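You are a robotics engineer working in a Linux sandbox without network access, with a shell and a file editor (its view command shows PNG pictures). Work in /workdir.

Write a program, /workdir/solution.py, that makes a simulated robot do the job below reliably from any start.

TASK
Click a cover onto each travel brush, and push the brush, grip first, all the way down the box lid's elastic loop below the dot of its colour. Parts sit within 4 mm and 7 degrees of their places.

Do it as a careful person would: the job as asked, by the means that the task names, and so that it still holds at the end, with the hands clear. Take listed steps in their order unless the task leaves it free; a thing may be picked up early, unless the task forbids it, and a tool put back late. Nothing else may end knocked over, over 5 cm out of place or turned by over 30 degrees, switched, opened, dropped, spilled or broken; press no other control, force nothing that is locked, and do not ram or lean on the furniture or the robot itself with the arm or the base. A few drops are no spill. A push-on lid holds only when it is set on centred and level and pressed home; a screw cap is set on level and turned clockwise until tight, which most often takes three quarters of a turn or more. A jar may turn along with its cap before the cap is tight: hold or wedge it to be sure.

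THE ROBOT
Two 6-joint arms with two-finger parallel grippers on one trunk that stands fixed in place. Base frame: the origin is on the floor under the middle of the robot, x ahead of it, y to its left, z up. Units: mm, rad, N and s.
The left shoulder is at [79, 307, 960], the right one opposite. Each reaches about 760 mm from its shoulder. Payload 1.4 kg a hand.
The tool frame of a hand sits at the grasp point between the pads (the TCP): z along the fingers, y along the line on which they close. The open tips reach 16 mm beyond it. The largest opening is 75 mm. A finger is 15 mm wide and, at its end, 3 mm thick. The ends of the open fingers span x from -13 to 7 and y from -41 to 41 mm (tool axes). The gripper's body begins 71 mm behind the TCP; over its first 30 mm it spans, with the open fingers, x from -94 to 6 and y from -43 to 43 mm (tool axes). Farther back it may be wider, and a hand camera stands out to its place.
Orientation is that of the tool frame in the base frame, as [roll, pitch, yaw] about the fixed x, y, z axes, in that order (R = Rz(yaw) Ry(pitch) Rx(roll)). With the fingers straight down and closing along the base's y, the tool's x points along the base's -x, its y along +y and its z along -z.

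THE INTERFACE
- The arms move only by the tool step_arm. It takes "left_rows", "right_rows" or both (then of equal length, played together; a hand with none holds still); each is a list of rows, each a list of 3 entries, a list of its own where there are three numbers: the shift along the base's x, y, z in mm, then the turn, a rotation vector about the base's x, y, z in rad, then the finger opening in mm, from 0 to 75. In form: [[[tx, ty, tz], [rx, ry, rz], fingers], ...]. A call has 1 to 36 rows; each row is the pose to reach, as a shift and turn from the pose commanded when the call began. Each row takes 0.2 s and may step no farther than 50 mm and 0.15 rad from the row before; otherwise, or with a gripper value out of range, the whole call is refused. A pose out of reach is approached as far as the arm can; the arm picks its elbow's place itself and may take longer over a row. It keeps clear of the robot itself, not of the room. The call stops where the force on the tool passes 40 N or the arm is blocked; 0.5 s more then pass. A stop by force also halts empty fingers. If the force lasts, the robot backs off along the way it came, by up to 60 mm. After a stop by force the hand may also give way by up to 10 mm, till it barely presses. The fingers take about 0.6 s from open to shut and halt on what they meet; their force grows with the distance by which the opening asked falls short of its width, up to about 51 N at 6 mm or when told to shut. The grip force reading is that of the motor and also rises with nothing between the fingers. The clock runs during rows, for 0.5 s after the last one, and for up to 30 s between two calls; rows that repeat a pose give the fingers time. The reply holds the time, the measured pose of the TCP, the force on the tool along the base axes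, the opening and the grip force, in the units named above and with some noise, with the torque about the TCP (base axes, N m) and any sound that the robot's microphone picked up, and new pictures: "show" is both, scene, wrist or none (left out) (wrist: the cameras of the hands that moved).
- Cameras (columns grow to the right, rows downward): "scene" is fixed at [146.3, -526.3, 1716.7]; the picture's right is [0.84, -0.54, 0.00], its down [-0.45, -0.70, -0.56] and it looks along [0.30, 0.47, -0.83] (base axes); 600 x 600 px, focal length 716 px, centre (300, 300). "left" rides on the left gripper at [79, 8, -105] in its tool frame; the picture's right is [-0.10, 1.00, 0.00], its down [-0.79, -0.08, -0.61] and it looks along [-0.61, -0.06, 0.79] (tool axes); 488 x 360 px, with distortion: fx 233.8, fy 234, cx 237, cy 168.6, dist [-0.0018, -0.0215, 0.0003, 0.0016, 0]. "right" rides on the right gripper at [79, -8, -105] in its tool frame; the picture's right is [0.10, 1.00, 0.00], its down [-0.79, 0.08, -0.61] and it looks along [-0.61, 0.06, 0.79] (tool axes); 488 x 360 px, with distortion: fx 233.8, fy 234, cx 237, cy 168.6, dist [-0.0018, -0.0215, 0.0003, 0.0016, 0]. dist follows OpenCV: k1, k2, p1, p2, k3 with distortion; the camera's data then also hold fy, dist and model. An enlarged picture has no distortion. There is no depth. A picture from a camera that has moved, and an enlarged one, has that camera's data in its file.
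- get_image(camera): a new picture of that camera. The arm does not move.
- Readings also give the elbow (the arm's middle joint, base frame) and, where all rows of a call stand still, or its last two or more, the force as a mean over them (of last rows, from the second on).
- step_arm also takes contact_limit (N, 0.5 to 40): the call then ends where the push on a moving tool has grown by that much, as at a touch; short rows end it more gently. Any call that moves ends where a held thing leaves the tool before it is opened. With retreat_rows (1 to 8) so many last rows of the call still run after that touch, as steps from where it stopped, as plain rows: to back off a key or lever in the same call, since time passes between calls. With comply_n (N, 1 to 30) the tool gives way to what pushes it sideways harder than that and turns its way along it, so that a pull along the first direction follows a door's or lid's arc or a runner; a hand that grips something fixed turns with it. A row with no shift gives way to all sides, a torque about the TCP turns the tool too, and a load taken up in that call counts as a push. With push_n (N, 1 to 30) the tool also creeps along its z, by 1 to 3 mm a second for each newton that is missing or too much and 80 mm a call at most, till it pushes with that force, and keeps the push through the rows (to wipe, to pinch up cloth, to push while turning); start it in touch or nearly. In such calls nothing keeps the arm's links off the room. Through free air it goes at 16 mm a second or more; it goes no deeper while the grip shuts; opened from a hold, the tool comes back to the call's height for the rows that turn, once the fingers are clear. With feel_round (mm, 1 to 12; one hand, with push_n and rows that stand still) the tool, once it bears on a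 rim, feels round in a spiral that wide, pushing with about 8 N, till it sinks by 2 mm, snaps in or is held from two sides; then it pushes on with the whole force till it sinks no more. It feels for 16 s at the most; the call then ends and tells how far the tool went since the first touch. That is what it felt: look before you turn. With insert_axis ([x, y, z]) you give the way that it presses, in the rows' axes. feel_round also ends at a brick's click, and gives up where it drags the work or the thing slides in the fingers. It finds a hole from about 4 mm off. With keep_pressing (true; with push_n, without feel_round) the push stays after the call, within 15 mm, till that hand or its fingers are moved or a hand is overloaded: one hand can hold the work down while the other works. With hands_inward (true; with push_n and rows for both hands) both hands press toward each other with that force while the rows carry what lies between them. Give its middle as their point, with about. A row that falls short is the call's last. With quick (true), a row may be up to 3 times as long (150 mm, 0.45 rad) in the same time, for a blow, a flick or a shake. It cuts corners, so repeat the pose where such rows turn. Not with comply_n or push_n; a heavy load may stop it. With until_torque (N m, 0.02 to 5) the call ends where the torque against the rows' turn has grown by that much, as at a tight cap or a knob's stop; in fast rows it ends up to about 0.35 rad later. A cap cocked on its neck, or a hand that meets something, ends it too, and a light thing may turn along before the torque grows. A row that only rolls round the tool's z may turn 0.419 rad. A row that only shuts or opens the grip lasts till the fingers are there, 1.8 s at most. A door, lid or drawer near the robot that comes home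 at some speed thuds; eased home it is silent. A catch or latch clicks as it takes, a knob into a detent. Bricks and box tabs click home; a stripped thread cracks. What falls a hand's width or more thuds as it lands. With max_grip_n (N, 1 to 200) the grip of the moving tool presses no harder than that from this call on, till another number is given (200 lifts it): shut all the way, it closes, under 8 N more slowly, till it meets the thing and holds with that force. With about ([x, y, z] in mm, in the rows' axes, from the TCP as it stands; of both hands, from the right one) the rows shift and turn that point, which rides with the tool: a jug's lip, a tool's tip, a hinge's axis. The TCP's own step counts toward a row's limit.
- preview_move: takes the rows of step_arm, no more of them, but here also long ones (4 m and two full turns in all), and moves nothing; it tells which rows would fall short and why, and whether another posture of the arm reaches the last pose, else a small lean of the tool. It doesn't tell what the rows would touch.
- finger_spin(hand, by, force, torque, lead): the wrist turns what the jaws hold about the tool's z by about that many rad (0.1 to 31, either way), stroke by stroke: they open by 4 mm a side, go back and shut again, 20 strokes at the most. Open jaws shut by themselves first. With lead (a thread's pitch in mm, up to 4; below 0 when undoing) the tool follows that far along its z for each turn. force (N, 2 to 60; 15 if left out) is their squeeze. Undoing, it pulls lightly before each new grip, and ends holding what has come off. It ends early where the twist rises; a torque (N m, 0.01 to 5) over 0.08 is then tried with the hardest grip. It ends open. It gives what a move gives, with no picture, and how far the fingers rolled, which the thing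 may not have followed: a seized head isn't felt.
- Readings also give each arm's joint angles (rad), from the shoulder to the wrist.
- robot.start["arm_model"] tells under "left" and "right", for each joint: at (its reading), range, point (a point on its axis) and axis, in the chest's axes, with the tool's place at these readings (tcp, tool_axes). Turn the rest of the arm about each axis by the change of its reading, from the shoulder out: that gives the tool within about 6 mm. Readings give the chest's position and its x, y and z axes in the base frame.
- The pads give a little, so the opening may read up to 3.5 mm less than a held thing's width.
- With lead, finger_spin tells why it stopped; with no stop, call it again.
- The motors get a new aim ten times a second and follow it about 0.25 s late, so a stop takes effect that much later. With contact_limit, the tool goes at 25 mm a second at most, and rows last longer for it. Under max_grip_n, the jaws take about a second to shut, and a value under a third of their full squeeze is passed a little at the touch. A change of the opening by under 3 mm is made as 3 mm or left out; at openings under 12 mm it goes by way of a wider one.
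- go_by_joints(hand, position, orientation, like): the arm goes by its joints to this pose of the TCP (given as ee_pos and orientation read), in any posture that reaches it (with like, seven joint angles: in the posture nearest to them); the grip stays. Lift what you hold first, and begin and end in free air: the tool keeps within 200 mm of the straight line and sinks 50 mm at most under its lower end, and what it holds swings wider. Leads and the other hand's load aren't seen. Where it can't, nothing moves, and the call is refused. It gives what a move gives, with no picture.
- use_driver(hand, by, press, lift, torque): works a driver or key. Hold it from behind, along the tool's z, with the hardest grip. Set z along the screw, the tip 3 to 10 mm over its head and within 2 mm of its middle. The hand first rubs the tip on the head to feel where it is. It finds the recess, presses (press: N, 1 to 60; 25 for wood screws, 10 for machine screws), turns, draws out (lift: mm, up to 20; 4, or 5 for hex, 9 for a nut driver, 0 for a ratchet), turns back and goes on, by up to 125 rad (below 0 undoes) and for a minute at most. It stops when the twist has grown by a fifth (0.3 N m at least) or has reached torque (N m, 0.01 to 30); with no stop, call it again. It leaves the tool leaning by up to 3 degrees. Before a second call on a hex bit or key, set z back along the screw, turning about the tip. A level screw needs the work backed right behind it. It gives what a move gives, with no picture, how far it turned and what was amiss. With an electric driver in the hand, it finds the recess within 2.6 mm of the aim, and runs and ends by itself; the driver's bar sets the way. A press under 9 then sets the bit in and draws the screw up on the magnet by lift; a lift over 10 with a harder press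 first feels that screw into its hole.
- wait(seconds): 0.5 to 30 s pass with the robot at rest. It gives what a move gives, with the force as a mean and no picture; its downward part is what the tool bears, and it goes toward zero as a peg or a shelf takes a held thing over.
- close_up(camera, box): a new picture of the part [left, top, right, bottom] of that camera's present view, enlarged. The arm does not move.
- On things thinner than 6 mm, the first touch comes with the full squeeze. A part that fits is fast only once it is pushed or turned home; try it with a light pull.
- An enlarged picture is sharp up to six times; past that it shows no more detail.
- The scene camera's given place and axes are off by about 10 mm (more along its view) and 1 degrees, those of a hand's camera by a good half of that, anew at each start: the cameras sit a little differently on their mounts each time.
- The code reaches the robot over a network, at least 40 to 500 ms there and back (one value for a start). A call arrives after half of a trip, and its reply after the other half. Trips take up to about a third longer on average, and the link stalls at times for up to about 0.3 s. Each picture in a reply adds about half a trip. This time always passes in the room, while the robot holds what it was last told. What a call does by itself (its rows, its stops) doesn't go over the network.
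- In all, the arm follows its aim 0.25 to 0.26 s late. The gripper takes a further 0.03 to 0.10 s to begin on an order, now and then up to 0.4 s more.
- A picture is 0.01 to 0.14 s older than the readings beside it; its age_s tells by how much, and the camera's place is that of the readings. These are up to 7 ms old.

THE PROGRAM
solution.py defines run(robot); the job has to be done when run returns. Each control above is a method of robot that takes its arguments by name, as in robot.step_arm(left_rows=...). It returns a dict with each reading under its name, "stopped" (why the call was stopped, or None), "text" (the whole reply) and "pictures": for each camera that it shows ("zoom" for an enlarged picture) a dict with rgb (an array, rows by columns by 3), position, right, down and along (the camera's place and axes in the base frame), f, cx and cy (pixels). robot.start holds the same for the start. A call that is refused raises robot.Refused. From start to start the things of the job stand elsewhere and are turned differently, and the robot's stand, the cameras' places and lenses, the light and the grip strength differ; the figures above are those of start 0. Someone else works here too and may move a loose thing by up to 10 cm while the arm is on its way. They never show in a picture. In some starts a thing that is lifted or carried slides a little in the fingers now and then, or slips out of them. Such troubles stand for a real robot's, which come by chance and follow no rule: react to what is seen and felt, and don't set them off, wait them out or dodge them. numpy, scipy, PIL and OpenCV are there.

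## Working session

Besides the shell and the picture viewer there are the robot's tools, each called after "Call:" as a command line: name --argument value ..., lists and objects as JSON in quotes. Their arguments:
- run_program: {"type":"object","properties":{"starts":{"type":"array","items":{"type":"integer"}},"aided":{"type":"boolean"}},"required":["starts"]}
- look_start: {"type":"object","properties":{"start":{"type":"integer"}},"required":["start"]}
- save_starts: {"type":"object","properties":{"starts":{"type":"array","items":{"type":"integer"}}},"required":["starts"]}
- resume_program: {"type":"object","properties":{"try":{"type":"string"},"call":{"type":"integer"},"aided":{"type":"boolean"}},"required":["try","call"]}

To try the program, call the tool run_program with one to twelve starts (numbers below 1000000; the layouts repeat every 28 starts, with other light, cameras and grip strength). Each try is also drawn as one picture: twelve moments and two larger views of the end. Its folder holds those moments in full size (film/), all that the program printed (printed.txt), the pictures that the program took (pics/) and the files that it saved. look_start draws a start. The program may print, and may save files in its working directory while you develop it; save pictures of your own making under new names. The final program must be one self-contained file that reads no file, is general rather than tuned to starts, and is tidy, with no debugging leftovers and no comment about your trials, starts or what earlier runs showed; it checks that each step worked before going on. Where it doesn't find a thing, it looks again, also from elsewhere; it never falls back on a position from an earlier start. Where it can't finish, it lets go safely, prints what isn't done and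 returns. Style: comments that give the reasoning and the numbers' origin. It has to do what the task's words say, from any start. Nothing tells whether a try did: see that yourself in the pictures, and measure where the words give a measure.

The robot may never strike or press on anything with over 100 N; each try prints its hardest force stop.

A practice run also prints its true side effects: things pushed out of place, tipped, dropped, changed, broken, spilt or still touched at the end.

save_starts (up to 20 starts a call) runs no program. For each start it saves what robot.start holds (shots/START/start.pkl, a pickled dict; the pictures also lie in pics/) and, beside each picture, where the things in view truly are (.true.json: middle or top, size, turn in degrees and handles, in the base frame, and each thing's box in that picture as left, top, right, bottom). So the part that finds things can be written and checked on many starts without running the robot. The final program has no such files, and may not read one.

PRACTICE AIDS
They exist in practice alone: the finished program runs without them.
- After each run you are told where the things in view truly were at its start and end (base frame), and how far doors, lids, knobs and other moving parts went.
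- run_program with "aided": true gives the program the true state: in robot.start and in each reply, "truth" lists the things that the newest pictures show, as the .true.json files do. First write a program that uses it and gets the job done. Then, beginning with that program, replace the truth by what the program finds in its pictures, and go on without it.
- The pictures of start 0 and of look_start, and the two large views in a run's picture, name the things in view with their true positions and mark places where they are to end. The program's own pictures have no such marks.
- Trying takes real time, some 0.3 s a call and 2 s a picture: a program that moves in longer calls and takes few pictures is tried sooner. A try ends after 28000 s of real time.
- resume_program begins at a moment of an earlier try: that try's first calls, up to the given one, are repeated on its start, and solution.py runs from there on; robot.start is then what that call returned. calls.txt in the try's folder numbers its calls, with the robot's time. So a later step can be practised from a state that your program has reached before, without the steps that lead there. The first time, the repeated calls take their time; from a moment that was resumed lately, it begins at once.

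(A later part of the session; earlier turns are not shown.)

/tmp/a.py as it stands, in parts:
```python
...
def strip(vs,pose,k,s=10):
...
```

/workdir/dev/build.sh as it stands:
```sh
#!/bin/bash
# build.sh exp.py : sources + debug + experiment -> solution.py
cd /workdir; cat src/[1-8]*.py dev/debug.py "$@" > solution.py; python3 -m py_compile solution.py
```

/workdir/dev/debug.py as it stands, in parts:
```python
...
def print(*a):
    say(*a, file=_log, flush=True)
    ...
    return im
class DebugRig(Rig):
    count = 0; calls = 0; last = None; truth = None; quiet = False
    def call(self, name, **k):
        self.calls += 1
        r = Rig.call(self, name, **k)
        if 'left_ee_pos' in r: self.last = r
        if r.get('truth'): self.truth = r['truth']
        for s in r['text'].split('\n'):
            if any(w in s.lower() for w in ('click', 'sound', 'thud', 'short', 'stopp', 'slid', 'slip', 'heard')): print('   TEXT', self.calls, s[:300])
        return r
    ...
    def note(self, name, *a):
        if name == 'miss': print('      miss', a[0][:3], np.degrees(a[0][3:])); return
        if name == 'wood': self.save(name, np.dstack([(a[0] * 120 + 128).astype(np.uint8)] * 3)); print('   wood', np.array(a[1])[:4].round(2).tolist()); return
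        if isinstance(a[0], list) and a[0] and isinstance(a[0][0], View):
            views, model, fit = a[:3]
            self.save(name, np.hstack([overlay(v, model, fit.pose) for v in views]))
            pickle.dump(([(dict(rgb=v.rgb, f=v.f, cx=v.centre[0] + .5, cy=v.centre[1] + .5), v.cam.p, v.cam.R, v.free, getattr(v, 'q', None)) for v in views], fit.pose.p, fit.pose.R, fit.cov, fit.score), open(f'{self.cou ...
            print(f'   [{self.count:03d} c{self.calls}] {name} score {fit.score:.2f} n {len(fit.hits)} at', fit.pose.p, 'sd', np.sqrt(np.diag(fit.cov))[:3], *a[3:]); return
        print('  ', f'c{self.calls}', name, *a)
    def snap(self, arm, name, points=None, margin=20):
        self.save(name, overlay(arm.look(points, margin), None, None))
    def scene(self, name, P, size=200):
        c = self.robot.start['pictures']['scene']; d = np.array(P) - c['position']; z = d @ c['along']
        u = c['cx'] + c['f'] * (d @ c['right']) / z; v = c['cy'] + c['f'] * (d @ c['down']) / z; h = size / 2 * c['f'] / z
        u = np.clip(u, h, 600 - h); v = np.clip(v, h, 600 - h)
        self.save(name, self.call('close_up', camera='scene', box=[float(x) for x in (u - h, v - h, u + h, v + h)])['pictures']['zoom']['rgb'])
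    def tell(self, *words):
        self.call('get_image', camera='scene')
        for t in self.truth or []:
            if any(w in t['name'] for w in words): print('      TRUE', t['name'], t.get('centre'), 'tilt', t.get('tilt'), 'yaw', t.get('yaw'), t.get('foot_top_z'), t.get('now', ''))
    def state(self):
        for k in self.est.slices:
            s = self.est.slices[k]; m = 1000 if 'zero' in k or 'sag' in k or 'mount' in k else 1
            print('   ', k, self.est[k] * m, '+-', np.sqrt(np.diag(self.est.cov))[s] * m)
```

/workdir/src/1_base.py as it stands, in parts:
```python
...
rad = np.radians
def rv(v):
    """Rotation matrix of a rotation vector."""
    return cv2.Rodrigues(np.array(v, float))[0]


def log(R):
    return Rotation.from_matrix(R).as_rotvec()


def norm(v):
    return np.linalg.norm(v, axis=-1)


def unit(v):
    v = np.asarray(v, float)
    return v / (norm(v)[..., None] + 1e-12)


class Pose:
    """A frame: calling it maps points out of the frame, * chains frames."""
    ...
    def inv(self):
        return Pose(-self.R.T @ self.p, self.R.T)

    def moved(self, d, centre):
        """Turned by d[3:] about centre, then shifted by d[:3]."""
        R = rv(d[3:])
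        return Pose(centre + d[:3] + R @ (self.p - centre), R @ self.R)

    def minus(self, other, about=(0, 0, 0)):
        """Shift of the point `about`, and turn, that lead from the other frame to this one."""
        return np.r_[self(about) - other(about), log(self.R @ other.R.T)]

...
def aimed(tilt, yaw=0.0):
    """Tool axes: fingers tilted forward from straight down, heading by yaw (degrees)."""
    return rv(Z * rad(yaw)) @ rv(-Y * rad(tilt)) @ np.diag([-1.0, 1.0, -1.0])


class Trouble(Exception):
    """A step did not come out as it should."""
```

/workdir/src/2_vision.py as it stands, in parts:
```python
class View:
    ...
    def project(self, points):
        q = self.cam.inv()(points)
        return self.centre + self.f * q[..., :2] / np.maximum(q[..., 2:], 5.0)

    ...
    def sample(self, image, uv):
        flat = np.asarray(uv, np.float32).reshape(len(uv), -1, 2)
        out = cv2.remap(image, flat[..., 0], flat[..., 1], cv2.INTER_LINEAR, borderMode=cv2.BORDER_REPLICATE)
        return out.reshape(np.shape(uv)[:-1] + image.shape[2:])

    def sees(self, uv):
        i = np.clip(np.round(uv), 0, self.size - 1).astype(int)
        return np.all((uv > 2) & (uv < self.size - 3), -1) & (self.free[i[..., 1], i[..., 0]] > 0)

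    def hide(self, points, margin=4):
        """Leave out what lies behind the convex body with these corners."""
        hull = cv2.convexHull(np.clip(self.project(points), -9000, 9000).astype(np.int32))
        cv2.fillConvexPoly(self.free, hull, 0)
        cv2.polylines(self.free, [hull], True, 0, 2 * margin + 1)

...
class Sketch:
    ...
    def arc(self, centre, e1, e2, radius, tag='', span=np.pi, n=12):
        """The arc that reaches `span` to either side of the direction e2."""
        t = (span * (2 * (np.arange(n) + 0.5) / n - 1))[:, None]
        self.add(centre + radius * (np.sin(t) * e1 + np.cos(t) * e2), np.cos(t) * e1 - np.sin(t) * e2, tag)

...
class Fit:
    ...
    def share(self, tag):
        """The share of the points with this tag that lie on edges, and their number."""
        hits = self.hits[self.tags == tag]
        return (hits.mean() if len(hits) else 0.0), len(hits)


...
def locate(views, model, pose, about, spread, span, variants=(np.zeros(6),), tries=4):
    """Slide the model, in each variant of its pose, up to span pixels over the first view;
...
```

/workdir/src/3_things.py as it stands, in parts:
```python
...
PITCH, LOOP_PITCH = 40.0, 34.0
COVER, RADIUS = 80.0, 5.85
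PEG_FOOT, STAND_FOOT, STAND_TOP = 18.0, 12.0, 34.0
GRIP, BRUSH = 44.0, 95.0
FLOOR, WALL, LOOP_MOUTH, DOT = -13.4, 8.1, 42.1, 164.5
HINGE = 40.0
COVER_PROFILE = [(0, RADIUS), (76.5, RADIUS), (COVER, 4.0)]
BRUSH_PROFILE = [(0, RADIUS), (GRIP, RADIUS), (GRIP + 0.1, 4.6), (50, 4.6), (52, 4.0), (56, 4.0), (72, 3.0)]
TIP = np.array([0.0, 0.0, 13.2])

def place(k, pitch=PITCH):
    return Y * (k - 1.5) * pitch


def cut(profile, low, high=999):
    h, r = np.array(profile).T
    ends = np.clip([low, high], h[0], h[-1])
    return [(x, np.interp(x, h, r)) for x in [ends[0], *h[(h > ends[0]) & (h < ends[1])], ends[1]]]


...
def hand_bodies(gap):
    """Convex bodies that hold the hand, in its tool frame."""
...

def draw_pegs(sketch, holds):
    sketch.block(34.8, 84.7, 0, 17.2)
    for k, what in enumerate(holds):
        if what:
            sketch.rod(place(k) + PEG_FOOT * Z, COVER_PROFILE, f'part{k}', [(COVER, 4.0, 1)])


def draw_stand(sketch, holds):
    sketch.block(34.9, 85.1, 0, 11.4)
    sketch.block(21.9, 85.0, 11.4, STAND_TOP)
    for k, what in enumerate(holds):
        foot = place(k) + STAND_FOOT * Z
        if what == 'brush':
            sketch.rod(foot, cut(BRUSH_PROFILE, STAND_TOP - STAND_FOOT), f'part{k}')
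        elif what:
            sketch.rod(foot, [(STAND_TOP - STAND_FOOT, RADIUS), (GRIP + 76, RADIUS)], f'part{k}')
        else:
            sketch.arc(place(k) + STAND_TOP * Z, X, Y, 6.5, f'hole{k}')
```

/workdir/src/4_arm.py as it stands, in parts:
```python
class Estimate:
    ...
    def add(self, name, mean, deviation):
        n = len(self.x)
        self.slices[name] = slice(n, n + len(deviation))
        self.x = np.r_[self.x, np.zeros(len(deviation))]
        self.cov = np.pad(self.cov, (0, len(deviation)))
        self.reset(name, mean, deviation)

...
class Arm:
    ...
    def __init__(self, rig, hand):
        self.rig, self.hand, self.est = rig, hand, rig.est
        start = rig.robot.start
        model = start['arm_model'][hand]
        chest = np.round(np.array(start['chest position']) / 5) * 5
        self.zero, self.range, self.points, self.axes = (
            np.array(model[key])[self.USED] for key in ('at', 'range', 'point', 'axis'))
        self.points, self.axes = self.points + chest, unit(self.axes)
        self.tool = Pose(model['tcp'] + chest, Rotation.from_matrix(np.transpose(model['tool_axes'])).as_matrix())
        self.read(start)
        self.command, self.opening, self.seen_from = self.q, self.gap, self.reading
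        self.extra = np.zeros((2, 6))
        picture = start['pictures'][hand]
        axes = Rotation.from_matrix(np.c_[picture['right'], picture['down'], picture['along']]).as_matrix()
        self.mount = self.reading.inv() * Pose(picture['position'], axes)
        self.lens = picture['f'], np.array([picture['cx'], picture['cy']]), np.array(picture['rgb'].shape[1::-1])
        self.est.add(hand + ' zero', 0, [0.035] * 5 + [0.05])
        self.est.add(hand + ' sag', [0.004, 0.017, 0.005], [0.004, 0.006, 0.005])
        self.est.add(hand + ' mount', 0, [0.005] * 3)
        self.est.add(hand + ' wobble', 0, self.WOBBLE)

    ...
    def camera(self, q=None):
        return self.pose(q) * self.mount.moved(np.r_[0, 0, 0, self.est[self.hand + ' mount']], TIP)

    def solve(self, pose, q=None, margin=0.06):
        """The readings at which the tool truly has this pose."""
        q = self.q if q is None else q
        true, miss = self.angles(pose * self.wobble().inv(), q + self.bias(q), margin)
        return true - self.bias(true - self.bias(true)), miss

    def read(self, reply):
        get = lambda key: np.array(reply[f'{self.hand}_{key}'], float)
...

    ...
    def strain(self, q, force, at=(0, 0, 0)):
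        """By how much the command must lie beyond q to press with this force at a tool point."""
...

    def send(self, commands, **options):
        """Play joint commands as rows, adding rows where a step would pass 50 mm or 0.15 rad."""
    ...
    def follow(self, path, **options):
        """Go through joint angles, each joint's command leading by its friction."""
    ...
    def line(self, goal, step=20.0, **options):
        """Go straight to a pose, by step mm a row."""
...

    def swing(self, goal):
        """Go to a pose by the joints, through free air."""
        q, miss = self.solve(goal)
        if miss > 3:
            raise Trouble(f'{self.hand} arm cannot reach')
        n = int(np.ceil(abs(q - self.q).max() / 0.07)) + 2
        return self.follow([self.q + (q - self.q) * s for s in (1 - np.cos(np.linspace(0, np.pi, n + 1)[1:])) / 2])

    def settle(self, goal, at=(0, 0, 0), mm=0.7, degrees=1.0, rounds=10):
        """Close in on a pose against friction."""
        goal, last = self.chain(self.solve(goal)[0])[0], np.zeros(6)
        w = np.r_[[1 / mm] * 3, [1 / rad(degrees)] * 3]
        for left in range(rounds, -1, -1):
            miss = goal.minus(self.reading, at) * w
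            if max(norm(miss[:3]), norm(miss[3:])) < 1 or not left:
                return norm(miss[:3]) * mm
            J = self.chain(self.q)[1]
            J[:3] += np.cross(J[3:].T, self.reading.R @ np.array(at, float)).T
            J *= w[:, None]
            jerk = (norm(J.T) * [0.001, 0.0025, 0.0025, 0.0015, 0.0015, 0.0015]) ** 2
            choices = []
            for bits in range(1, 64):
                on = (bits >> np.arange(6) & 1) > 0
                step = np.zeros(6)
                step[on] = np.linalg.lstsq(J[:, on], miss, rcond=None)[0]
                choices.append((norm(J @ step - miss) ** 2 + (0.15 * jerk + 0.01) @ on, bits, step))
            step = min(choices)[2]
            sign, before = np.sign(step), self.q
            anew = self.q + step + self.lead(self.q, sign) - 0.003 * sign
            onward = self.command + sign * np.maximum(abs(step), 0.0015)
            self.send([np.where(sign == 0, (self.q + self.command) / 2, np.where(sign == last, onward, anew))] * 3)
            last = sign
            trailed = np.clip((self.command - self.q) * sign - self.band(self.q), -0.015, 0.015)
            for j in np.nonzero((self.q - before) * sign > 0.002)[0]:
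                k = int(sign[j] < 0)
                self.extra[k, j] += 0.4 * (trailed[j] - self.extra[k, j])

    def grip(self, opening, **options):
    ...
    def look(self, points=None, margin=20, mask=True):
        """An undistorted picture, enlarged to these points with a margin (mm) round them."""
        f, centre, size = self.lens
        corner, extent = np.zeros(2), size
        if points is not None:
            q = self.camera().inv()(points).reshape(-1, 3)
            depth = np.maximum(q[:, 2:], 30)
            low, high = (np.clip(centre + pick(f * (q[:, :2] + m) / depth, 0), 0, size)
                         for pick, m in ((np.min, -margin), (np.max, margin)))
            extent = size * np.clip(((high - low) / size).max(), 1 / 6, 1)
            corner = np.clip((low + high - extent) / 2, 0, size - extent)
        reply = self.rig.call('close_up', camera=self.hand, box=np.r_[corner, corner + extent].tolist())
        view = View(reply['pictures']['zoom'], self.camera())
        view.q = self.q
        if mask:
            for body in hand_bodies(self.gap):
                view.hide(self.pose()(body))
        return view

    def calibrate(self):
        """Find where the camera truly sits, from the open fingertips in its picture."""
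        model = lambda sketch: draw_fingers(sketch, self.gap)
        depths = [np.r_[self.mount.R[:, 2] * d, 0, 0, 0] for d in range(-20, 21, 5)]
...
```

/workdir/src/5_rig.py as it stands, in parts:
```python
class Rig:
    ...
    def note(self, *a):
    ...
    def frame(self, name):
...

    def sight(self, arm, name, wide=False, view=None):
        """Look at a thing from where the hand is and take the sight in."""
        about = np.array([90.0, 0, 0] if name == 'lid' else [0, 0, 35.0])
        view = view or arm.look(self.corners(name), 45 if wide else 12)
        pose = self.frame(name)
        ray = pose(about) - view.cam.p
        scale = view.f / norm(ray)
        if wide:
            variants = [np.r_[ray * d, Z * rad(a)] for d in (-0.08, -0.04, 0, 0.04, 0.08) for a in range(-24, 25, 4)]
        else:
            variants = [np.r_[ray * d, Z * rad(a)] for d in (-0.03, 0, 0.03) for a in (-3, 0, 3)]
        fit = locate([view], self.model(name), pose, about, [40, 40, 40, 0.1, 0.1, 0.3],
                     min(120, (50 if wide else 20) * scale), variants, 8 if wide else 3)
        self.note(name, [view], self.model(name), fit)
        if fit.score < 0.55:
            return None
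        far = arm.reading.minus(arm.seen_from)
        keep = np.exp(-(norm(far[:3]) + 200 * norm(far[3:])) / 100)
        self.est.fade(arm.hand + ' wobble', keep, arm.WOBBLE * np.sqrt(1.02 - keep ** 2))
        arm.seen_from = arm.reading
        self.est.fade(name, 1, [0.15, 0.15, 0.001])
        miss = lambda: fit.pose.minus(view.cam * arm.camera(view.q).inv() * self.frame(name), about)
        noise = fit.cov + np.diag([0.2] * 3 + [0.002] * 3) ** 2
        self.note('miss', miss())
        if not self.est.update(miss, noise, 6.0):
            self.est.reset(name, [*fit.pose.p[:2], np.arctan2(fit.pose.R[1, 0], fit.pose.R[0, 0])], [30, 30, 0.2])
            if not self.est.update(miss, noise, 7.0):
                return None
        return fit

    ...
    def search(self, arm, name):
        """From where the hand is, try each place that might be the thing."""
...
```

View /tmp/m.png

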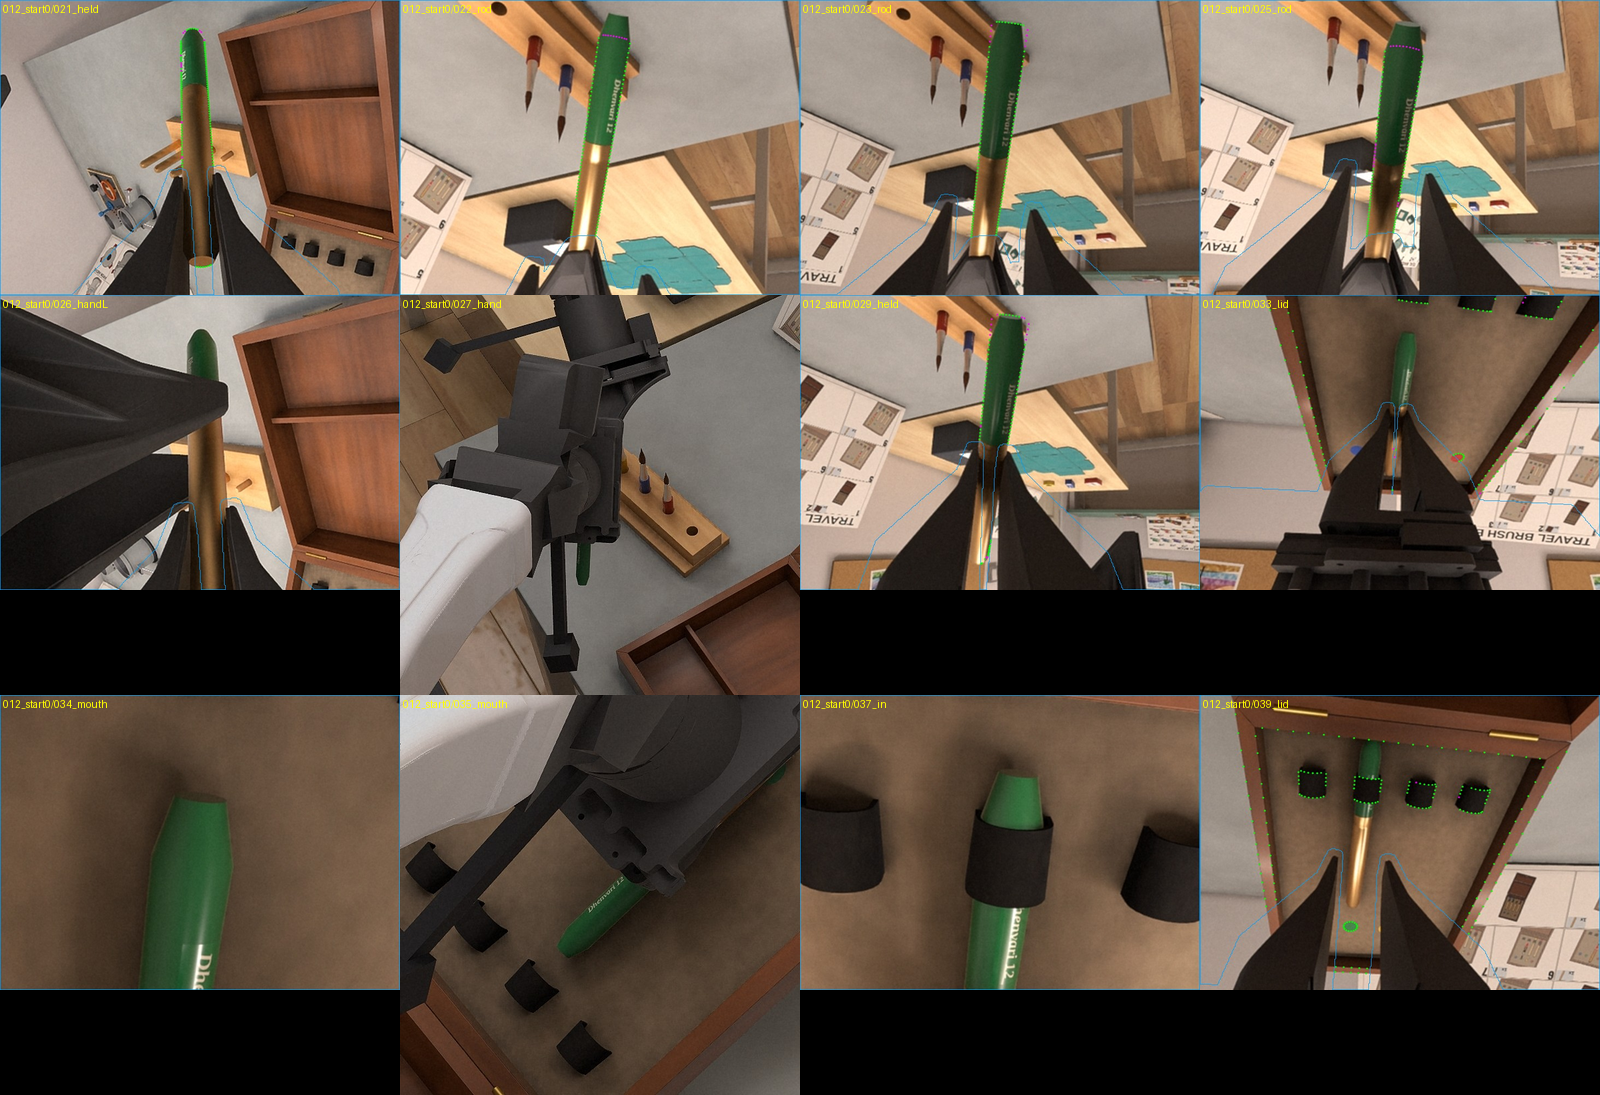

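```bash
cd /workdir; python3 - <<'E'
s=open('src/3_things.py').read()
s=s.replace("""BRUSH_PROFILE = [(0, RADIUS), (GRIP, RADIUS), (GRIP + 0.1, 4.6), (50, 4.6), (52, 4.0), (56, 4.0), (72, 3.0)]
""","""GRIP_PROFILE = [(0, 3.6), (8.2, RADIUS), (GRIP, RADIUS)]
BRUSH_PROFILE = GRIP_PROFILE + [(GRIP + 0.1, 4.6), (50, 4.6), (52, 4.0), (56, 4.0), (72.5, 2.7), (77, 3.2), (95, 0.1)]
COVERED_PROFILE = GRIP_PROFILE + [(GRIP + h, r) for h, r in COVER_PROFILE[1:]]
LENGTH = {'cover': COVER, 'covered': GRIP + COVER, 'brush': BRUSH}
""")
s=s.replace("""def draw_pegs(""","""def draw_part(sketch, kind, low=0.0):
    if kind == 'cover':
        sketch.rod((0, 0, 0), COVER_PROFILE, 'cover', [(0, RADIUS, -1), (COVER, 4.0, 1)], 1.5)
    elif kind == 'brush':
        sketch.rod((0, 0, 0), cut(BRUSH_PROFILE, low), 'brush', step=1.5)
    else:
        sketch.rod((0, 0, 0), cut(COVERED_PROFILE, low, GRIP), 'grip', [] if low else [(0, 3.6, -1)], 1.5)
        sketch.rod(GRIP * Z, COVER_PROFILE, 'cover', [(COVER, 4.0, 1)], 1.5)
        side = unit(np.cross(Z, sketch.eye))
        sketch.arc(GRIP * Z, side, np.cross(side, Z), RADIUS, 'seam', 0.3 * np.pi, 10)


def draw_pegs(""")
s=s.replace("sketch.rod(foot, [(STAND_TOP - STAND_FOOT, RADIUS), (GRIP + 76, RADIUS)], f'part{k}')","sketch.rod(foot, cut(COVERED_PROFILE, STAND_TOP - STAND_FOOT), f'part{k}')")
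open('src/3_things.py','w').write(s)

s=open('src/4_arm.py').read()
s=s.replace("        self.extra = np.zeros((2, 6))\n","        self.extra = np.zeros((2, 6))\n        self.load = self.seat = None  # the kind of part held, and its frame in the tool frame\n")
a=s.index("    def swing("); b=s.index("    def settle(")
s=s[:a]+'''    def swing(self, corners):
        """Go through these joint angles, easing in and out of each leg."""
        path, last = [], self.q
        for q in corners:
            n = int(np.ceil(abs(q - last).max() / 0.07)) + 2
            path += [last + (q - last) * s for s in (1 - np.cos(np.linspace(0, np.pi, n + 1)[1:])) / 2]
            last = q
        return self.follow(path)

    def reaches(self, poses):
        return all(self.solve(pose, margin=0.14)[1] < 1 for pose in poses)

    def heading(self, point):
        d = point - self.points[0]
        return np.degrees(np.arctan2(d[1], d[0]))

    def part(self):
        """The frame of the part that the hand holds."""
        return self.pose() * self.seat

'''+s[b:]
s=s.replace("""                view.hide(self.pose()(body))
""","""                view.hide(self.pose()(body))
            other = self.rig.left if self is self.rig.right else self.rig.right
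            for body in hand_bodies(other.gap):
                if view.cam.inv()(other.pose()(body))[:, 2].min() > 20:
                    view.hide(other.pose()(body), 6)
""")
open('src/4_arm.py','w').write(s)

s=open('src/5_rig.py').read()
s=s.replace("""        pose = self.frame(name)
        ray =""","""        if arm.load:
            view.hide(arm.part()([(x, y, h) for x in (-8, 8) for y in (-7, 7) for h in (-3, LENGTH[arm.load])]))
        pose = self.frame(name)
        ray =""")
open('src/5_rig.py','w').write(s)
E
cat > src/6_job.py <<'E'
def spread_in(R, deviations):
    """Covariance of a pose from six deviations along and about the axes R."""
    B = np.kron(np.eye(2), R)
    return B @ np.diag(np.square(deviations)) @ B.T


def slant(seat):
    """Angle in degrees between the fingers and a held part's lower end."""
    return np.degrees(np.arctan2(-seat.R[0, 2], -seat.R[2, 2]))


def seated(angle, height, at):
    """A part's frame in the tool frame: its point at this height lies at the tool point `at`."""
    R = aimed(angle).T
    return Pose(at - R @ (height * Z), R)


def upright(point, yaw, axis=Z):
    """A part's frame at this point, with z along the axis and x as near the heading yaw as may be."""
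    y = unit(np.cross(axis, rv(Z * rad(yaw)) @ X))
    return Pose(point, np.c_[np.cross(y, axis), y, axis])


def hue(view, points):
    r, g, b = np.median(view.sample(view.rgb, view.project(points)).astype(float), 0)
    return np.arctan2(np.sqrt(3) * (g - b), 2 * r - g - b)


class Job(Rig):
    PARK = {'left': Pose([260, 380, 1010], aimed(5, 10)), 'right': Pose([300, -320, 1010], aimed(5))}
    MEETING = Pose([330, -20, 985], rv(Z * rad(55)) @ rv(Y * rad(50))) * Pose(-58 * Z)

    def __init__(self, robot):
        super().__init__(robot)
        self.known, self.hues, self.looped = set(), [None] * 4, set()

    # ---- Moving among the things

    def clearance(self, arm, q):
        """The least height of the hand and its load above what stands under them."""
        points = [(0, y, 14) for y in (-20, 20)] + [(x, y, z) for y in (-35, 35) for x, z in ((-68, -33), (-94, -71), (6, -60))]
        points = np.r_[points, arm.mount.p + [[14, 0, 0], [0, 0, 14]]]
        if arm.load:
            points = np.r_[points, arm.seat(np.outer([0, 0.3, 0.6, 1], Z) * LENGTH[arm.load])]
        points = arm.pose(q)(points)
        tops = np.zeros(len(points))
        for name, height in (('stand', 140), ('pegs', 100)):
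            if name in self.known:
                x, y, _ = abs(self.frame(name).inv()(points)).T
                tops = np.maximum(tops, np.where((x < 28) & (y < 88), height, 35 * ((x < 50) & (y < 100))))
        if 'lid' in self.known:
            x, y, _ = ((points - self.frame('lid').p) @ rv(Z * self.est['lid'][2])).T
            tops = np.maximum(tops, ((abs(y) < 103) & (x > -235) & (x < 215)) * (HINGE + 0.7 * np.clip(x, 0, 180)))
        return (points[:, 2] - self.est['table'][0] - tops).min()

    def travel(self, arm, goal):
        """Go to a pose by the lowest of a few arches that passes over everything."""
        end, miss = arm.solve(goal)
        if miss > 3:
            raise Trouble(f'the {arm.hand} arm cannot reach')
        need = min(20, self.clearance(arm, arm.q) - 2, self.clearance(arm, end) - 2)
        here = arm.pose()
        for rise in range(0, 201, 25):
            level = min(here.p[2], goal.p[2]) + rise
            over = [arm.solve(pose + Z * (level - pose.p[2]), q)[0] for pose, q in ((here, arm.q), (goal, end)) if level > pose.p[2]]
            corners = [arm.q, *over, end]
            if all(self.clearance(arm, a + (b - a) * s) >= need
                   for a, b in zip(corners, corners[1:]) for s in np.linspace(0, 1, 16)):
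                break
        arm.swing(corners[1:])

    def park(self, arm):
        if norm(arm.pose().p - self.PARK[arm.hand].p) > 30:
            self.travel(arm, self.PARK[arm.hand])

    # ---- Looking

    def find(self, name):
        """Search for a thing from above, from several places if need be."""
        self.known.discard(name)
        arm = self.left if name == 'stand' else self.right
        y = {'stand': 200, 'pegs': -280, 'lid': -40}[name]
        for dx, dy, tilt in ((0, 0, 5), (-50, -80, 0), (70, 0, 14), (0, 90, 5), (0, -120, 8)):
            arm.opening = arm.opening if arm.load else 75
            self.travel(arm, Pose([310 + dx, y + dy, 1030], aimed(tilt)))
            if self.search(arm, name):
                self.known.add(name)
                return
        raise Trouble(f'the {name} was not found')

    def check(self, arm, name):
        """Look at a thing again before the hand comes closer: it may have been moved."""
        before = self.corners(name)
        fit = self.sight(arm, name) or self.sight(arm, name, wide=True)
        if not fit:
            self.known.discard(name)
        if not fit or norm(self.corners(name) - before).max() > 20:
            raise Trouble(f'the {name} is not where it was')
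        return fit

    def measure(self, arm, kind, pose, height, deviations, low=0.0, axes=None):
        """Fit a part that should be near this pose; deviations hold for its point at this height."""
        view = arm.look(pose(np.outer([low, LENGTH[kind]], Z)), 10 + 2 * max(deviations[:3]))
        if arm.load and axes is None:
            view.hide(arm.part()([(x, y, h) for x in (-7, 7) for y in (-7, 7) for h in (-1, LENGTH[arm.load])]))
        model = lambda sketch: draw_part(sketch, kind, low)
        turns = [np.r_[0, 0, 0, pose.R[:, 1] * deviations[4] * s] for s in (-1, 0, 1)]
        span = min(100, 3 * max(deviations[:3]) * view.f / norm(pose(height * Z) - view.cam.p))
        fit = locate([view], model, pose, height * Z, spread_in(pose.R, deviations), span, turns)
        self.note(kind, [view], model, fit, 'moved', fit.pose.minus(pose, height * Z) @ np.kron(np.eye(2), pose.R) * [1, 1, 1, 57, 57, 57])
        fit.view = view
        return fit

    def check_load(self, arm):
        """See how the part lies in the fingers now; the pads leave it free only in their plane."""
        if arm.gap < 7:
            raise Trouble(f'the {arm.hand} hand is empty')
        height = arm.seat.inv()([0, 0, 5])[2]
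        for deviations in ([1.5, 0.4, 3, 0.01, 0.03, 0.001], [5, 0.5, 9, 0.015, 0.15, 0.001]):
            fit = self.measure(arm, arm.load, arm.part(), height, deviations, axes=True)
            if fit.score > 0.55:
                seat = arm.pose().inv() * fit.pose
                arm.seat = Pose(seat.p, aimed(slant(seat)).T)
                self.note('seat', arm.seat(height * Z), slant(seat).round(1))
                return fit
        raise Trouble(f'the part in the {arm.hand} hand was not seen')

    # ---- The steps

    def slot(self, name, k, height):
        return self.frame(name)(place(k) + height * Z)

    def take_top(self, arm, name, k, angle, yaw):
        """Grip the cover that stands at place k by its top."""
        foot, kind, low = (PEG_FOOT, 'cover', 0) if name == 'pegs' else (STAND_FOOT + 1, 'covered', STAND_TOP - STAND_FOOT)
        seat = seated(angle, LENGTH[kind] - 20, np.array([-1, 0, 4.0]))
        goal = lambda: upright(self.slot(name, k, foot), yaw) * seat.inv()
        arm.opening = 28
        self.travel(arm, goal() * Pose([20, 0, -60]) + 30 * Z)
        self.check(arm, name)
        arm.line(goal() * Pose([0, 0, -32]))
        self.check(arm, name)
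        fit = self.measure(arm, kind, goal() * seat, 0, [0.7, 0.7, 2, 0.02, 0.02, 0.001], low)
        if fit.share('cover')[0] < 0.5:
            raise Trouble('no cover stands there')
        part = upright(fit.pose.p, yaw, fit.pose.R[:, 2])
        arm.line(part * seat.inv(), 8)
        arm.settle(part * seat.inv(), mm=1.0)
        arm.grip(0)
        if arm.gap < 7:
            raise Trouble('the grip missed')
        arm.load, arm.seat = 'cover', seat * Pose((LENGTH[kind] - COVER) * Z)

    def lift(self, arm, begin, free, height):
        """Draw a part straight up: slowly till it is free, as the light blocks follow any pull aside."""
        for dz in range(10, free + 10, 10):
            arm.line(begin + dz * Z, 2.5)
        arm.line(begin + height * Z, 10)

    def over_brush(self, k, height, yaw, seat):
        return upright(self.slot('stand', k, height), yaw) * seat.inv()

    def within_reach(self, arm, k, seat):
        yaw = arm.heading(self.slot('stand', k, 0))
        return arm.reaches([self.over_brush(k, h, yaw, seat) for h in (58, 125)])

    def brushes(self):
        """The bare brushes in the stand, the farthest from the right arm first."""
        far = lambda k: -norm(self.slot('stand', k, 0) - self.right.points[0])
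        return sorted((k for k in range(4) if self.holds['stand'][k] == 'brush'), key=far)

    def fetch_cover(self):
        arm = self.right
        k = max(k for k in range(4) if self.holds['pegs'][k])
        row = np.degrees(self.est['pegs'][2])
        yaw = np.clip(arm.heading(self.slot('pegs', k, 0)), row - 12, row + 12)
        seats = {angle: seated(angle, COVER - 20, np.array([-1, 0, 4.0])) for angle in (40, 35, 45, 30, 50, 55)}
        angles = [a for a, seat in seats.items() if arm.reaches(
            [upright(self.slot('pegs', k, PEG_FOOT), yaw) * seat.inv() * Pose([0, 0, -back]) for back in (0, 60)])]
        plans = [a for j in self.brushes() for a in angles if self.within_reach(arm, j, seats[a])]
        if not plans:
            raise Trouble('no brush is within reach of the right arm')
        self.take_top(arm, 'pegs', k, plans[0], yaw)
        self.holds['pegs'][k] = None
        self.lift(arm, arm.pose(), 26, 110)
        self.check_load(arm)

    def set_cover(self, arm):
        """Lower the held cover over the farthest bare brush that this arm reaches."""
        k = next((k for k in self.brushes() if self.within_reach(arm, k, arm.seat)), None)
        if k is None:
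            raise Trouble(f'no brush is within reach of the {arm.hand} arm')
        yaw = arm.heading(self.slot('stand', k, 0))
        back = -rv(Z * rad(yaw)) @ X
        self.travel(arm, self.over_brush(k, 135, yaw, arm.seat) + back * (10 + 1.6 * slant(arm.seat)))
        self.check(arm, 'stand')
        self.check_load(arm)
        arm.line(self.over_brush(k, 122, yaw, arm.seat) + back * 15, 12)
        self.check_load(arm)
        fit = self.measure(arm, 'brush', upright(self.slot('stand', k, STAND_FOOT), yaw), 80, [1.5, 1.5, 2, 0.015, 0.015, 0.001], 22)
        if fit.score < 0.3:
            raise Trouble('the brush was not seen')
        goal = lambda h: upright(fit.pose([0, 0, h - STAND_FOOT]), yaw) * arm.seat.inv()
        arm.line(goal(116), 6)
        arm.settle(goal(116), arm.seat.p)
        for h in (100, 88, 76, 64):
            arm.line(goal(h), 3)
            arm.settle(goal(h), arm.seat.p, 1.2, 1.5, 2)
            self.note('down', h, arm.part().p - goal(h)(arm.seat.p), arm.force)
            if arm.force[2] > 8 or arm.part().p[2] > goal(h + 5)(arm.seat.p)[2]:
                arm.line(goal(135), 5)
                raise Trouble('the cover did not go over the brush')
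        self.holds['stand'][k] = 'covered'
        if arm is self.left:
            arm.line(goal(58), 2)
            return self.click(k)
        arm.load = None
        arm.grip(28)
        arm.line(arm.pose() * Pose([0, 0, -45]), 10)
        self.park(arm)

    def take_cover(self):
        """The left hand takes the cover that rests on a brush, to click it there or to pass it on."""
        arm, k = self.left, self.holds['stand'].index('covered')
        yaw = arm.heading(self.slot('stand', k, 0))
        reach = lambda a: all(self.within_reach(arm, j, seated(a, COVER - 20, 4 * Z)) for j in [k] + self.brushes())
        self.take_top(arm, 'stand', k, next((a for a in (20, 25, 30, 35) if reach(a)), 40), yaw)
        self.holds['stand'][k] = 'brush'
        if self.brushes()[0] == k:
            return self.click(k)
        self.lift(arm, arm.pose(), 30, 70)
        self.identify(arm, k)

    def click(self, k):
        """Press the gripped cover home, harder step by step, then lift it with its brush."""
        arm = self.left
        rest, begin = arm.q, arm.pose()
        for force in (8, 14, 19, 24, 28, 32):
            q = arm.solve(begin + Z * (arm.pose().p[2] - begin.p[2] - 1))[0]
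            reply = arm.send([q + arm.strain(q, -force * Z)] * 4)
            self.note('press', force, arm.force, arm.pose().p - begin.p)
            if 'snap' in reply['text']:
                break
        arm.send([arm.command + (rest - arm.command) * s for s in (0.3, 0.6, 0.8, 1, 1)])
        self.holds['stand'][k] = 'brush'
        self.lift(arm, begin, 26, 120)
        self.identify(arm, k)

    def identify(self, arm, k):
        """Did the brush come up with the cover? Only a cover that has clicked lifts it."""
        seat = arm.seat * Pose(-GRIP * Z)
        fit = self.measure(arm, 'covered', arm.pose() * seat, 100, [2, 0.4, 5, 0.01, 0.05, 0.001], axes=True)
        if arm.gap > 7 and fit.share('grip')[0] > 0.55:
            arm.load, arm.seat, self.holds['stand'][k] = 'covered', seat, None
        self.check_load(arm)

    def at_loop(self, k, u, n, seat):
        """The tool pose that lays the brush along the lid, its butt u from the hinge, n off its face."""
        return self.frame('lid') * Pose(place(k, LOOP_PITCH) + [u, 0, n], rv(Y * np.pi / 2)) * seat.inv()

    def loop_for(self, fit):
        """The loop under the dot whose hue is nearest to the grip's."""
        own = hue(fit.view, fit.pose(np.outer(np.arange(10, 40), Z)))
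        k = int(np.argmax(np.cos(np.array(self.hues) - own)))
        self.note('hue', np.degrees(own), np.degrees(self.hues), k)
        return k

    def hand_over(self):
        left, right = self.left, self.right
        self.travel(left, self.MEETING * Pose(R=rv(Z * rad(-80))) * left.seat.inv())
        k = self.loop_for(self.check_load(left))
        seats = [seated(angle, 58, 9.0 * Z) for angle in range(90, 121, 4)]
        seat = next((s for s in seats if right.reaches([self.at_loop(k, u, n, s) for u, n in ((0, -7), (58, -7), (60, 25))])), None)
        if seat is None:
            raise Trouble('the loop is out of reach')
        facing = lambda pose: upright(pose.p, 55, pose.R[:, 2])
        part, right.opening = facing(left.part()), 28
        self.travel(right, part * seat.inv() * Pose([0, 0, -90]))
        for back in (30, 0):
            fit = self.measure(right, 'covered', part, 58, [2.5, 2.5, 4, 0.025, 0.025, 0.001])
            if fit.score < 0.5:
                raise Trouble('the brush in the left hand was not seen')
            part = facing(fit.pose)
            right.line(part * seat.inv() * Pose([0, 0, -back]), 10)
        for _ in range(2):
            right.settle(part * seat.inv(), TIP, 0.8, 1.5)
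            fit = self.measure(right, 'covered', part, 58, [1.5, 1.5, 4, 0.015, 0.015, 0.001])
            miss, part = norm(fit.pose(58 * Z) - part(58 * Z)), facing(fit.pose)
            if miss < 1.2:
                break
        right.grip(0)
        if right.gap < 7:
            right.grip(28)
            right.line(right.pose() * Pose([0, 0, -60]), 10)
            raise Trouble('the right hand missed the brush')
        seen = right.pose().inv() * part
        right.load, right.seat, left.load = 'covered', Pose(seen.p * [1, 0, 1], aimed(slant(seen)).T), None
        left.grip(34)
        left.line(left.pose() + 50 * part.R[:, 2], 12)
        self.park(left)

    def push_in(self):
        arm = self.right
        k = self.loop_for(self.check_load(arm))
        goal = lambda u, n: self.at_loop(k, u, n, arm.seat)
        butt = lambda: self.frame('lid').inv()(arm.part().p) - place(k, LOOP_PITCH)
        self.travel(arm, goal(40, 75))
        self.check(arm, 'lid')
        arm.line(goal(50, 20), 12)
        self.check_load(arm)
        self.check(arm, 'lid')
        tips = arm.seat.inv()([[6, 0, 15], [-5, 0, 15]])[:, 0].max()
        level = FLOOR + max(RADIUS + 0.8, tips + 0.3)
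        arm.line(goal(48, level + 3), 4)
        arm.settle(goal(47, level + 1), arm.seat.p, 1.0)
        self.check_load(arm)
        self.check(arm, 'lid')
        arm.settle(goal(46, level), arm.seat.p, 0.8, rounds=5)
        self.note('mouth', butt(), level, arm.force)
        ahead = 0.0
        for u in (36, 28, 18, WALL, WALL - 3, WALL - 6):
            arm.line(goal(u - ahead, level), 2)
            self.note('push', u, butt(), arm.force @ self.frame('lid').R)
            ahead = np.clip(ahead + butt()[0] - max(u, WALL), 0, 8)
        arm.send([arm.q] * 3)
        part, arm.load = arm.part(), None
        arm.grip(24)
        arm.line(arm.pose() + self.frame('lid').R @ [-10, 0, 55], 6)
        self.looped.add(k)
        self.check(arm, 'lid')
        fit = self.measure(arm, 'covered', part, 30, [0.7, 1.5, 5, 0.04, 0.01, 0.001])
        rod = self.frame('lid').inv() * fit.pose
        self.note('RESULT', k, rod.p - place(k, LOOP_PITCH), np.degrees(rod.R[1:, 2]))

    def prepare(self):
        for arm, y in ((self.left, 200), (self.right, -280)):
            arm.opening = 75
            for dy, tilt in ((0, 5), (40, 15), (-40, -5)):
                self.travel(arm, Pose([310, y + dy, 1030], aimed(tilt)))
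                if arm.calibrate():
                    break
            else:
                raise Trouble('the fingertips were not seen')

    def read_dots(self):
        arm = self.right
        dots = lambda: self.frame('lid')([place(k, LOOP_PITCH) + [DOT, 0, FLOOR] for k in range(4)])
        for tilt in (25, 35, 45):
            R = aimed(tilt, 0.5 * arm.heading(dots().mean(0)))
            self.travel(arm, Pose(dots().mean(0) - R @ [20, 0, 150], R))
            self.check(arm, 'lid')
            view = arm.look(dots())
            if view.sees(view.project(dots())).all():
                disc = np.array([(x, y, 0) for x in (-2, 0, 2) for y in (-2, 0, 2)]) @ self.frame('lid').R.T
                self.hues = [hue(view, dot + disc) for dot in dots()]
                return
        raise Trouble('the dots were not seen')

    def step(self):
        """Do the next thing that the state of the work calls for; False when nothing is left."""
        left, right = self.left, self.right
        for name in ('stand', 'pegs', 'lid'):
            if name not in self.known:
                self.park(right if name == 'stand' else left)
                self.find(name)
        if None in self.hues:
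            self.read_dots()
        elif right.load:
            self.park(left)
            self.set_cover(right) if right.load == 'cover' else self.push_in()
        elif left.load:
            self.set_cover(left) if left.load == 'cover' else self.hand_over()
        elif 'covered' in self.holds['stand']:
            self.park(right)
            self.take_cover()
        elif self.brushes():
            self.fetch_cover()
        else:
            return False
        return True


E
cat >> dev/debug.py <<'E'
def finish(g):
    pickle.dump((g.hist, g.sights, {k: v for k, v in g.robot.start.items()}), open('hist.pkl', 'wb'))
E
python3 - <<'E'
s=open('/workdir/dev/debug.py').read()
s=s.replace("class DebugRig(Rig):\n    count = 0;","class DebugRig(Job):\n    hist = []; sights = []\n    count = 0;")
s=s.replace("        if 'left_ee_pos' in r: self.last = r\n","        if 'left_ee_pos' in r: self.last = r; self.hist.append((self.calls, name, *[(a.q, a.command, a.force, a.torque, a.gap) for a in (self.left, self.right)]))\n")
s=s.replace("    def snap(","""    def sight(self, arm, name, wide=False, view=None):
        cam = arm.camera(); mount = arm.mount; fit = Job.sight(self, arm, name, wide, view)
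        if fit: 
            rel = cam.inv() * fit.pose; B = np.kron(np.eye(2), cam.R.T)
            self.sights.append((self.calls, arm.hand, name, arm.q, rel.p, rel.R, B @ fit.cov @ B.T, fit.score, mount.p, mount.R))
        return fit
    def snap(""")
s=s.replace("if name == 'miss': print('      miss', a[0][:3], np.degrees(a[0][3:])); return","if name == 'miss': print('      miss', a[0][:3], np.degrees(a[0][3:])); return")
s+='''
for _n in ('fetch_cover', 'set_cover', 'take_cover', 'click', 'hand_over', 'push_in', 'read_dots', 'find'):
    def _wrap(f, n):
        def w(self, *a, **k):
            print(f'== {n} c{self.calls} t{self.last["clock"] if self.last else 0}', *[getattr(x, 'hand', x) for x in a], self.holds); return f(self, *a, **k)
        return w
    setattr(DebugRig, _n, _wrap(getattr(Job, _n), _n))
'''
open('/workdir/dev/debug.py','w').write(s)
E
cat > dev/e4.py <<'E'
def run(robot):
    g = DebugRig(robot)
    try:
        g.prepare(); n = 0
        while True:
            try:
                if not g.step(): break
            except Trouble as why:
                print('TROUBLE', why, g.calls); say('TROUBLE', why, g.calls); n += 1
                g.scene('trouble', [400, 0, 800], 700); g.snap(g.left, 'L'); g.snap(g.right, 'R'); g.tell('')
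                if n > 1 or 'not where' not in str(why): break
        g.park(g.right); g.state()
    finally:
        finish(g)
E
dev/build.sh dev/e4.py
cat > dev/res.py <<'E'
import sys,glob,re
for d in sorted(glob.glob(f'/workdir/runs/{sys.argv[1]}*')):
    print(d.split('/')[-1])
    for l in open(d+'/log.txt'):
        if any(w in l for w in ('RESULT','TROUBLE','Error')) or ('TEXT' in l and 'heard: snap' not in l): print('  ',l.strip()[:200])
E
```

```text
(no output)
```

Call:
run_program --starts '[0,26]'

```text
start 0: the program ran to its end; ended at 27 s after 22 calls; force stops 0; side effects: none; picture: runs/013_start0/film.png
truly, at the start (base frame, mm): walnut sketch box middle [440.0, -140.0, 760.0], turned -90.0 degrees; red travel brush middle [471.0, 75.0, 798.0], turned -80.0 degrees; yellow travel brush middle [456.0, 154.0, 799.0], turned -80.0 degrees; green travel brush middle [478.0, 36.0, 800.0], turned -80.0 degrees; blue travel brush middle [463.0, 114.0, 801.0], turned -80.0 degrees; brass travel cover middle [488.0, -292.0, 798.0], turned -95.0 degrees; brass travel cover middle [485.0, -332.0, 798.0], turned -95.0 degrees; brass travel cover middle [481.0, -372.0, 798.0], turned -95.0 degrees; brass travel cover middle [477.0, -412.0, 798.0], turned -95.0 degrees; label middle [666.0, 445.0, 815.0], turned -90.0 degrees; drilled brush stand middle [467.0, 95.0, 757.0], turned -80.0 degrees; cover peg block middle [483.0, -352.0, 759.0], turned -95.0 degrees; teal mailer right front ear middle [527.0, 690.0, 741.0], turned to -0.0 degrees (shut 90.0, open 0.0); teal mailer right inner wall middle [610.0, 623.0, 741.0], turned to 0.0 degrees (shut 90.0, open 0.0)
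truly, at the end (base frame, mm): walnut sketch box middle [440.0, -140.0, 760.0], turned -90.0 degrees; red travel brush middle [471.0, 75.0, 798.0], turned -80.0 degrees; yellow travel brush middle [456.0, 154.0, 799.0], turned -80.0 degrees; green travel brush middle [478.0, 36.0, 800.0], turned -80.0 degrees; blue travel brush middle [463.0, 114.0, 801.0], turned -80.0 degrees; brass travel cover middle [488.0, -292.0, 798.0], turned -95.0 degrees; brass travel cover middle [485.0, -332.0, 798.0], turned -95.0 degrees; brass travel cover middle [481.0, -372.0, 798.0], turned -95.0 degrees; brass travel cover middle [477.0, -412.0, 798.0], turned -95.0 degrees; cover peg block middle [483.0, -352.0, 759.0], turned -95.0 degrees; blue brush loop middle [582.0, -191.0, 795.0], slid to -0.0 (shut 0.0, open 3.0); green brush loop middle [582.0, -157.0, 795.0], slid to -0.0 (shut 0.0, open 3.0); yellow brush loop middle [582.0, -123.0, 795.0], slid to -0.0 (shut 0.0, open 3.0); red brush loop middle [582.0, -89.0, 795.0], slid to -0.0 (shut 0.0, open 3.0); walnut box lid middle [647.0, -140.0, 832.0], turned to 145.0 degrees (shut 0.0, open 145.0); drilled brush stand middle [467.0, 95.0, 757.0], turned -80.0 degrees
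truly, parts that move: teal mailer right front ear turns from 90 (shut) to 0 (open) degrees: -0 at the start, -0 to -0 on the way, -0 at the end; teal mailer right inner wall turns from 90 (shut) to 0 (open) degrees: 0 at the start, 0 to 0 on the way, 0 at the end; blue brush loop slides from 0 (shut) to 3 (open) mm: -0 at the start, -0 to -0 on the way, -0 at the end; green brush loop slides from 0 (shut) to 3 (open) mm: -0 at the start, -0 to -0 on the way, -0 at the end; yellow brush loop slides from 0 (shut) to 3 (open) mm: -0 at the start, -0 to -0 on the way, -0 at the end; red brush loop slides from 0 (shut) to 3 (open) mm: -0 at the start, -0 to -0 on the way, -0 at the end; walnut box lid turns from 0 (shut) to 145 (open) degrees: 145 at the start, 145 to 145 on the way, 145 at the end
TROUBLE the right arm cannot reach 17

start 26: the program ran to its end; ended at 29 s after 21 calls; force stops 0; side effects: none; picture: runs/013_start26/film.png
truly, at the start (base frame, mm): walnut sketch box middle [440.0, 10.0, 760.0], turned -90.0 degrees; red travel brush middle [511.0, 213.0, 798.0], turned -90.0 degrees; yellow travel brush middle [512.0, 293.0, 799.0], turned -90.0 degrees; green travel brush middle [511.0, 173.0, 800.0], turned -90.0 degrees; blue travel brush middle [511.0, 253.0, 801.0], turned -90.0 degrees; brass travel cover middle [457.0, -173.0, 798.0], turned -74.0 degrees; brass travel cover middle [468.0, -211.0, 798.0], turned -74.0 degrees; brass travel cover middle [478.0, -250.0, 798.0], turned -74.0 degrees; brass travel cover middle [489.0, -288.0, 798.0], turned -74.0 degrees; cover peg block middle [473.0, -230.0, 759.0], turned -74.0 degrees; drilled brush stand middle [511.0, 233.0, 757.0], turned -90.0 degrees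; first toggle clip middle [620.0, -545.0, 773.0], turned to 115.0 degrees (shut 0.0, open 115.0)
truly, at the end (base frame, mm): walnut sketch box middle [440.0, 10.0, 760.0], turned -90.0 degrees; red travel brush middle [511.0, 213.0, 798.0], turned -90.0 degrees; yellow travel brush middle [512.0, 293.0, 799.0], turned -90.0 degrees; green travel brush middle [511.0, 173.0, 800.0], turned -90.0 degrees; blue travel brush middle [511.0, 253.0, 801.0], turned -90.0 degrees; brass travel cover middle [457.0, -173.0, 798.0], turned -74.0 degrees; brass travel cover middle [468.0, -211.0, 798.0], turned -74.0 degrees; brass travel cover middle [478.0, -250.0, 798.0], turned -74.0 degrees; brass travel cover middle [489.0, -288.0, 798.0], turned -74.0 degrees; cover peg block middle [473.0, -230.0, 759.0], turned -74.0 degrees; drilled brush stand middle [511.0, 233.0, 757.0], turned -90.0 degrees
truly, parts that move: first toggle clip turns from 0 (shut) to 115 (open) degrees: 115 at the start, 115 to 115 on the way, 115 at the end; red brush loop slides from 0 (shut) to 3 (open) mm: -0 at the start, -0 to -0 on the way, -0 at the end; yellow brush loop slides from 0 (shut) to 3 (open) mm: -0 at the start, -0 to -0 on the way, -0 at the end; green brush loop slides from 0 (shut) to 3 (open) mm: -0 at the start, -0 to -0 on the way, -0 at the end; blue brush loop slides from 0 (shut) to 3 (open) mm: -0 at the start, -0 to -0 on the way, -0 at the end; walnut box lid turns from 0 (shut) to 145 (open) degrees: 145 at the start, 145 to 145 on the way, 145 at the end
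TROUBLE the right arm cannot reach 16
```

```bash
cd /workdir; python3 dev/res.py 013
```

```text
013_start0
   TROUBLE the right arm cannot reach 17
013_start26
   TROUBLE the right arm cannot reach 16
```

```bash
cd /workdir; python3 - <<'E'
s=open('src/6_job.py').read()
a=s.index("    def read_dots("); b=s.index("    def step(")
s=s[:a]+'''    def read_dots(self):
        arm = self.right
        dots = lambda: self.frame('lid')([place(k, LOOP_PITCH) + [DOT, 0, FLOOR] for k in range(4)])
        disc = np.array([(x, y, 0) for x in (-2, 0, 2) for y in (-2, 0, 2)])
        for side in (0, -15, 15):
            self.regard(arm, self.frame('lid')([130, 0, 0]), 300, side)
            self.check(arm, 'lid')
            view = arm.look(dots())
            for k, dot in enumerate(dots()):
                spot = dot + disc @ self.frame('lid').R.T
                if view.sees(view.project(spot)).all():
                    self.hues[k] = hue(view, spot)
            if None not in self.hues:
                return
        raise Trouble('the dots were not seen')

'''+s[b:]
s=s.replace("""    # ---- Looking
""","""    def regard(self, arm, point, distance, side=0, steepest=20):
        \"\"\"Bring the hand's camera to where it sees a point well clear of the fingers, from as
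        steeply above as the arm reaches.\"\"\"
        yaw = arm.heading(point) + side
        for lean in range(steepest, 86, 5):
            R = aimed(lean - 20, yaw)
            goal = Pose(point - distance * aimed(lean, yaw)[:, 2] - R @ arm.mount.p, R)
            if arm.reaches([goal]) and self.clearance(arm, arm.solve(goal)[0]) > 15:
                return self.travel(arm, goal)
        raise Trouble(f'the {arm.hand} hand cannot get a view')

    # ---- Looking
""")
open('src/6_job.py','w').write(s)
E
dev/build.sh dev/e4.py
```

```text
(no output)
```

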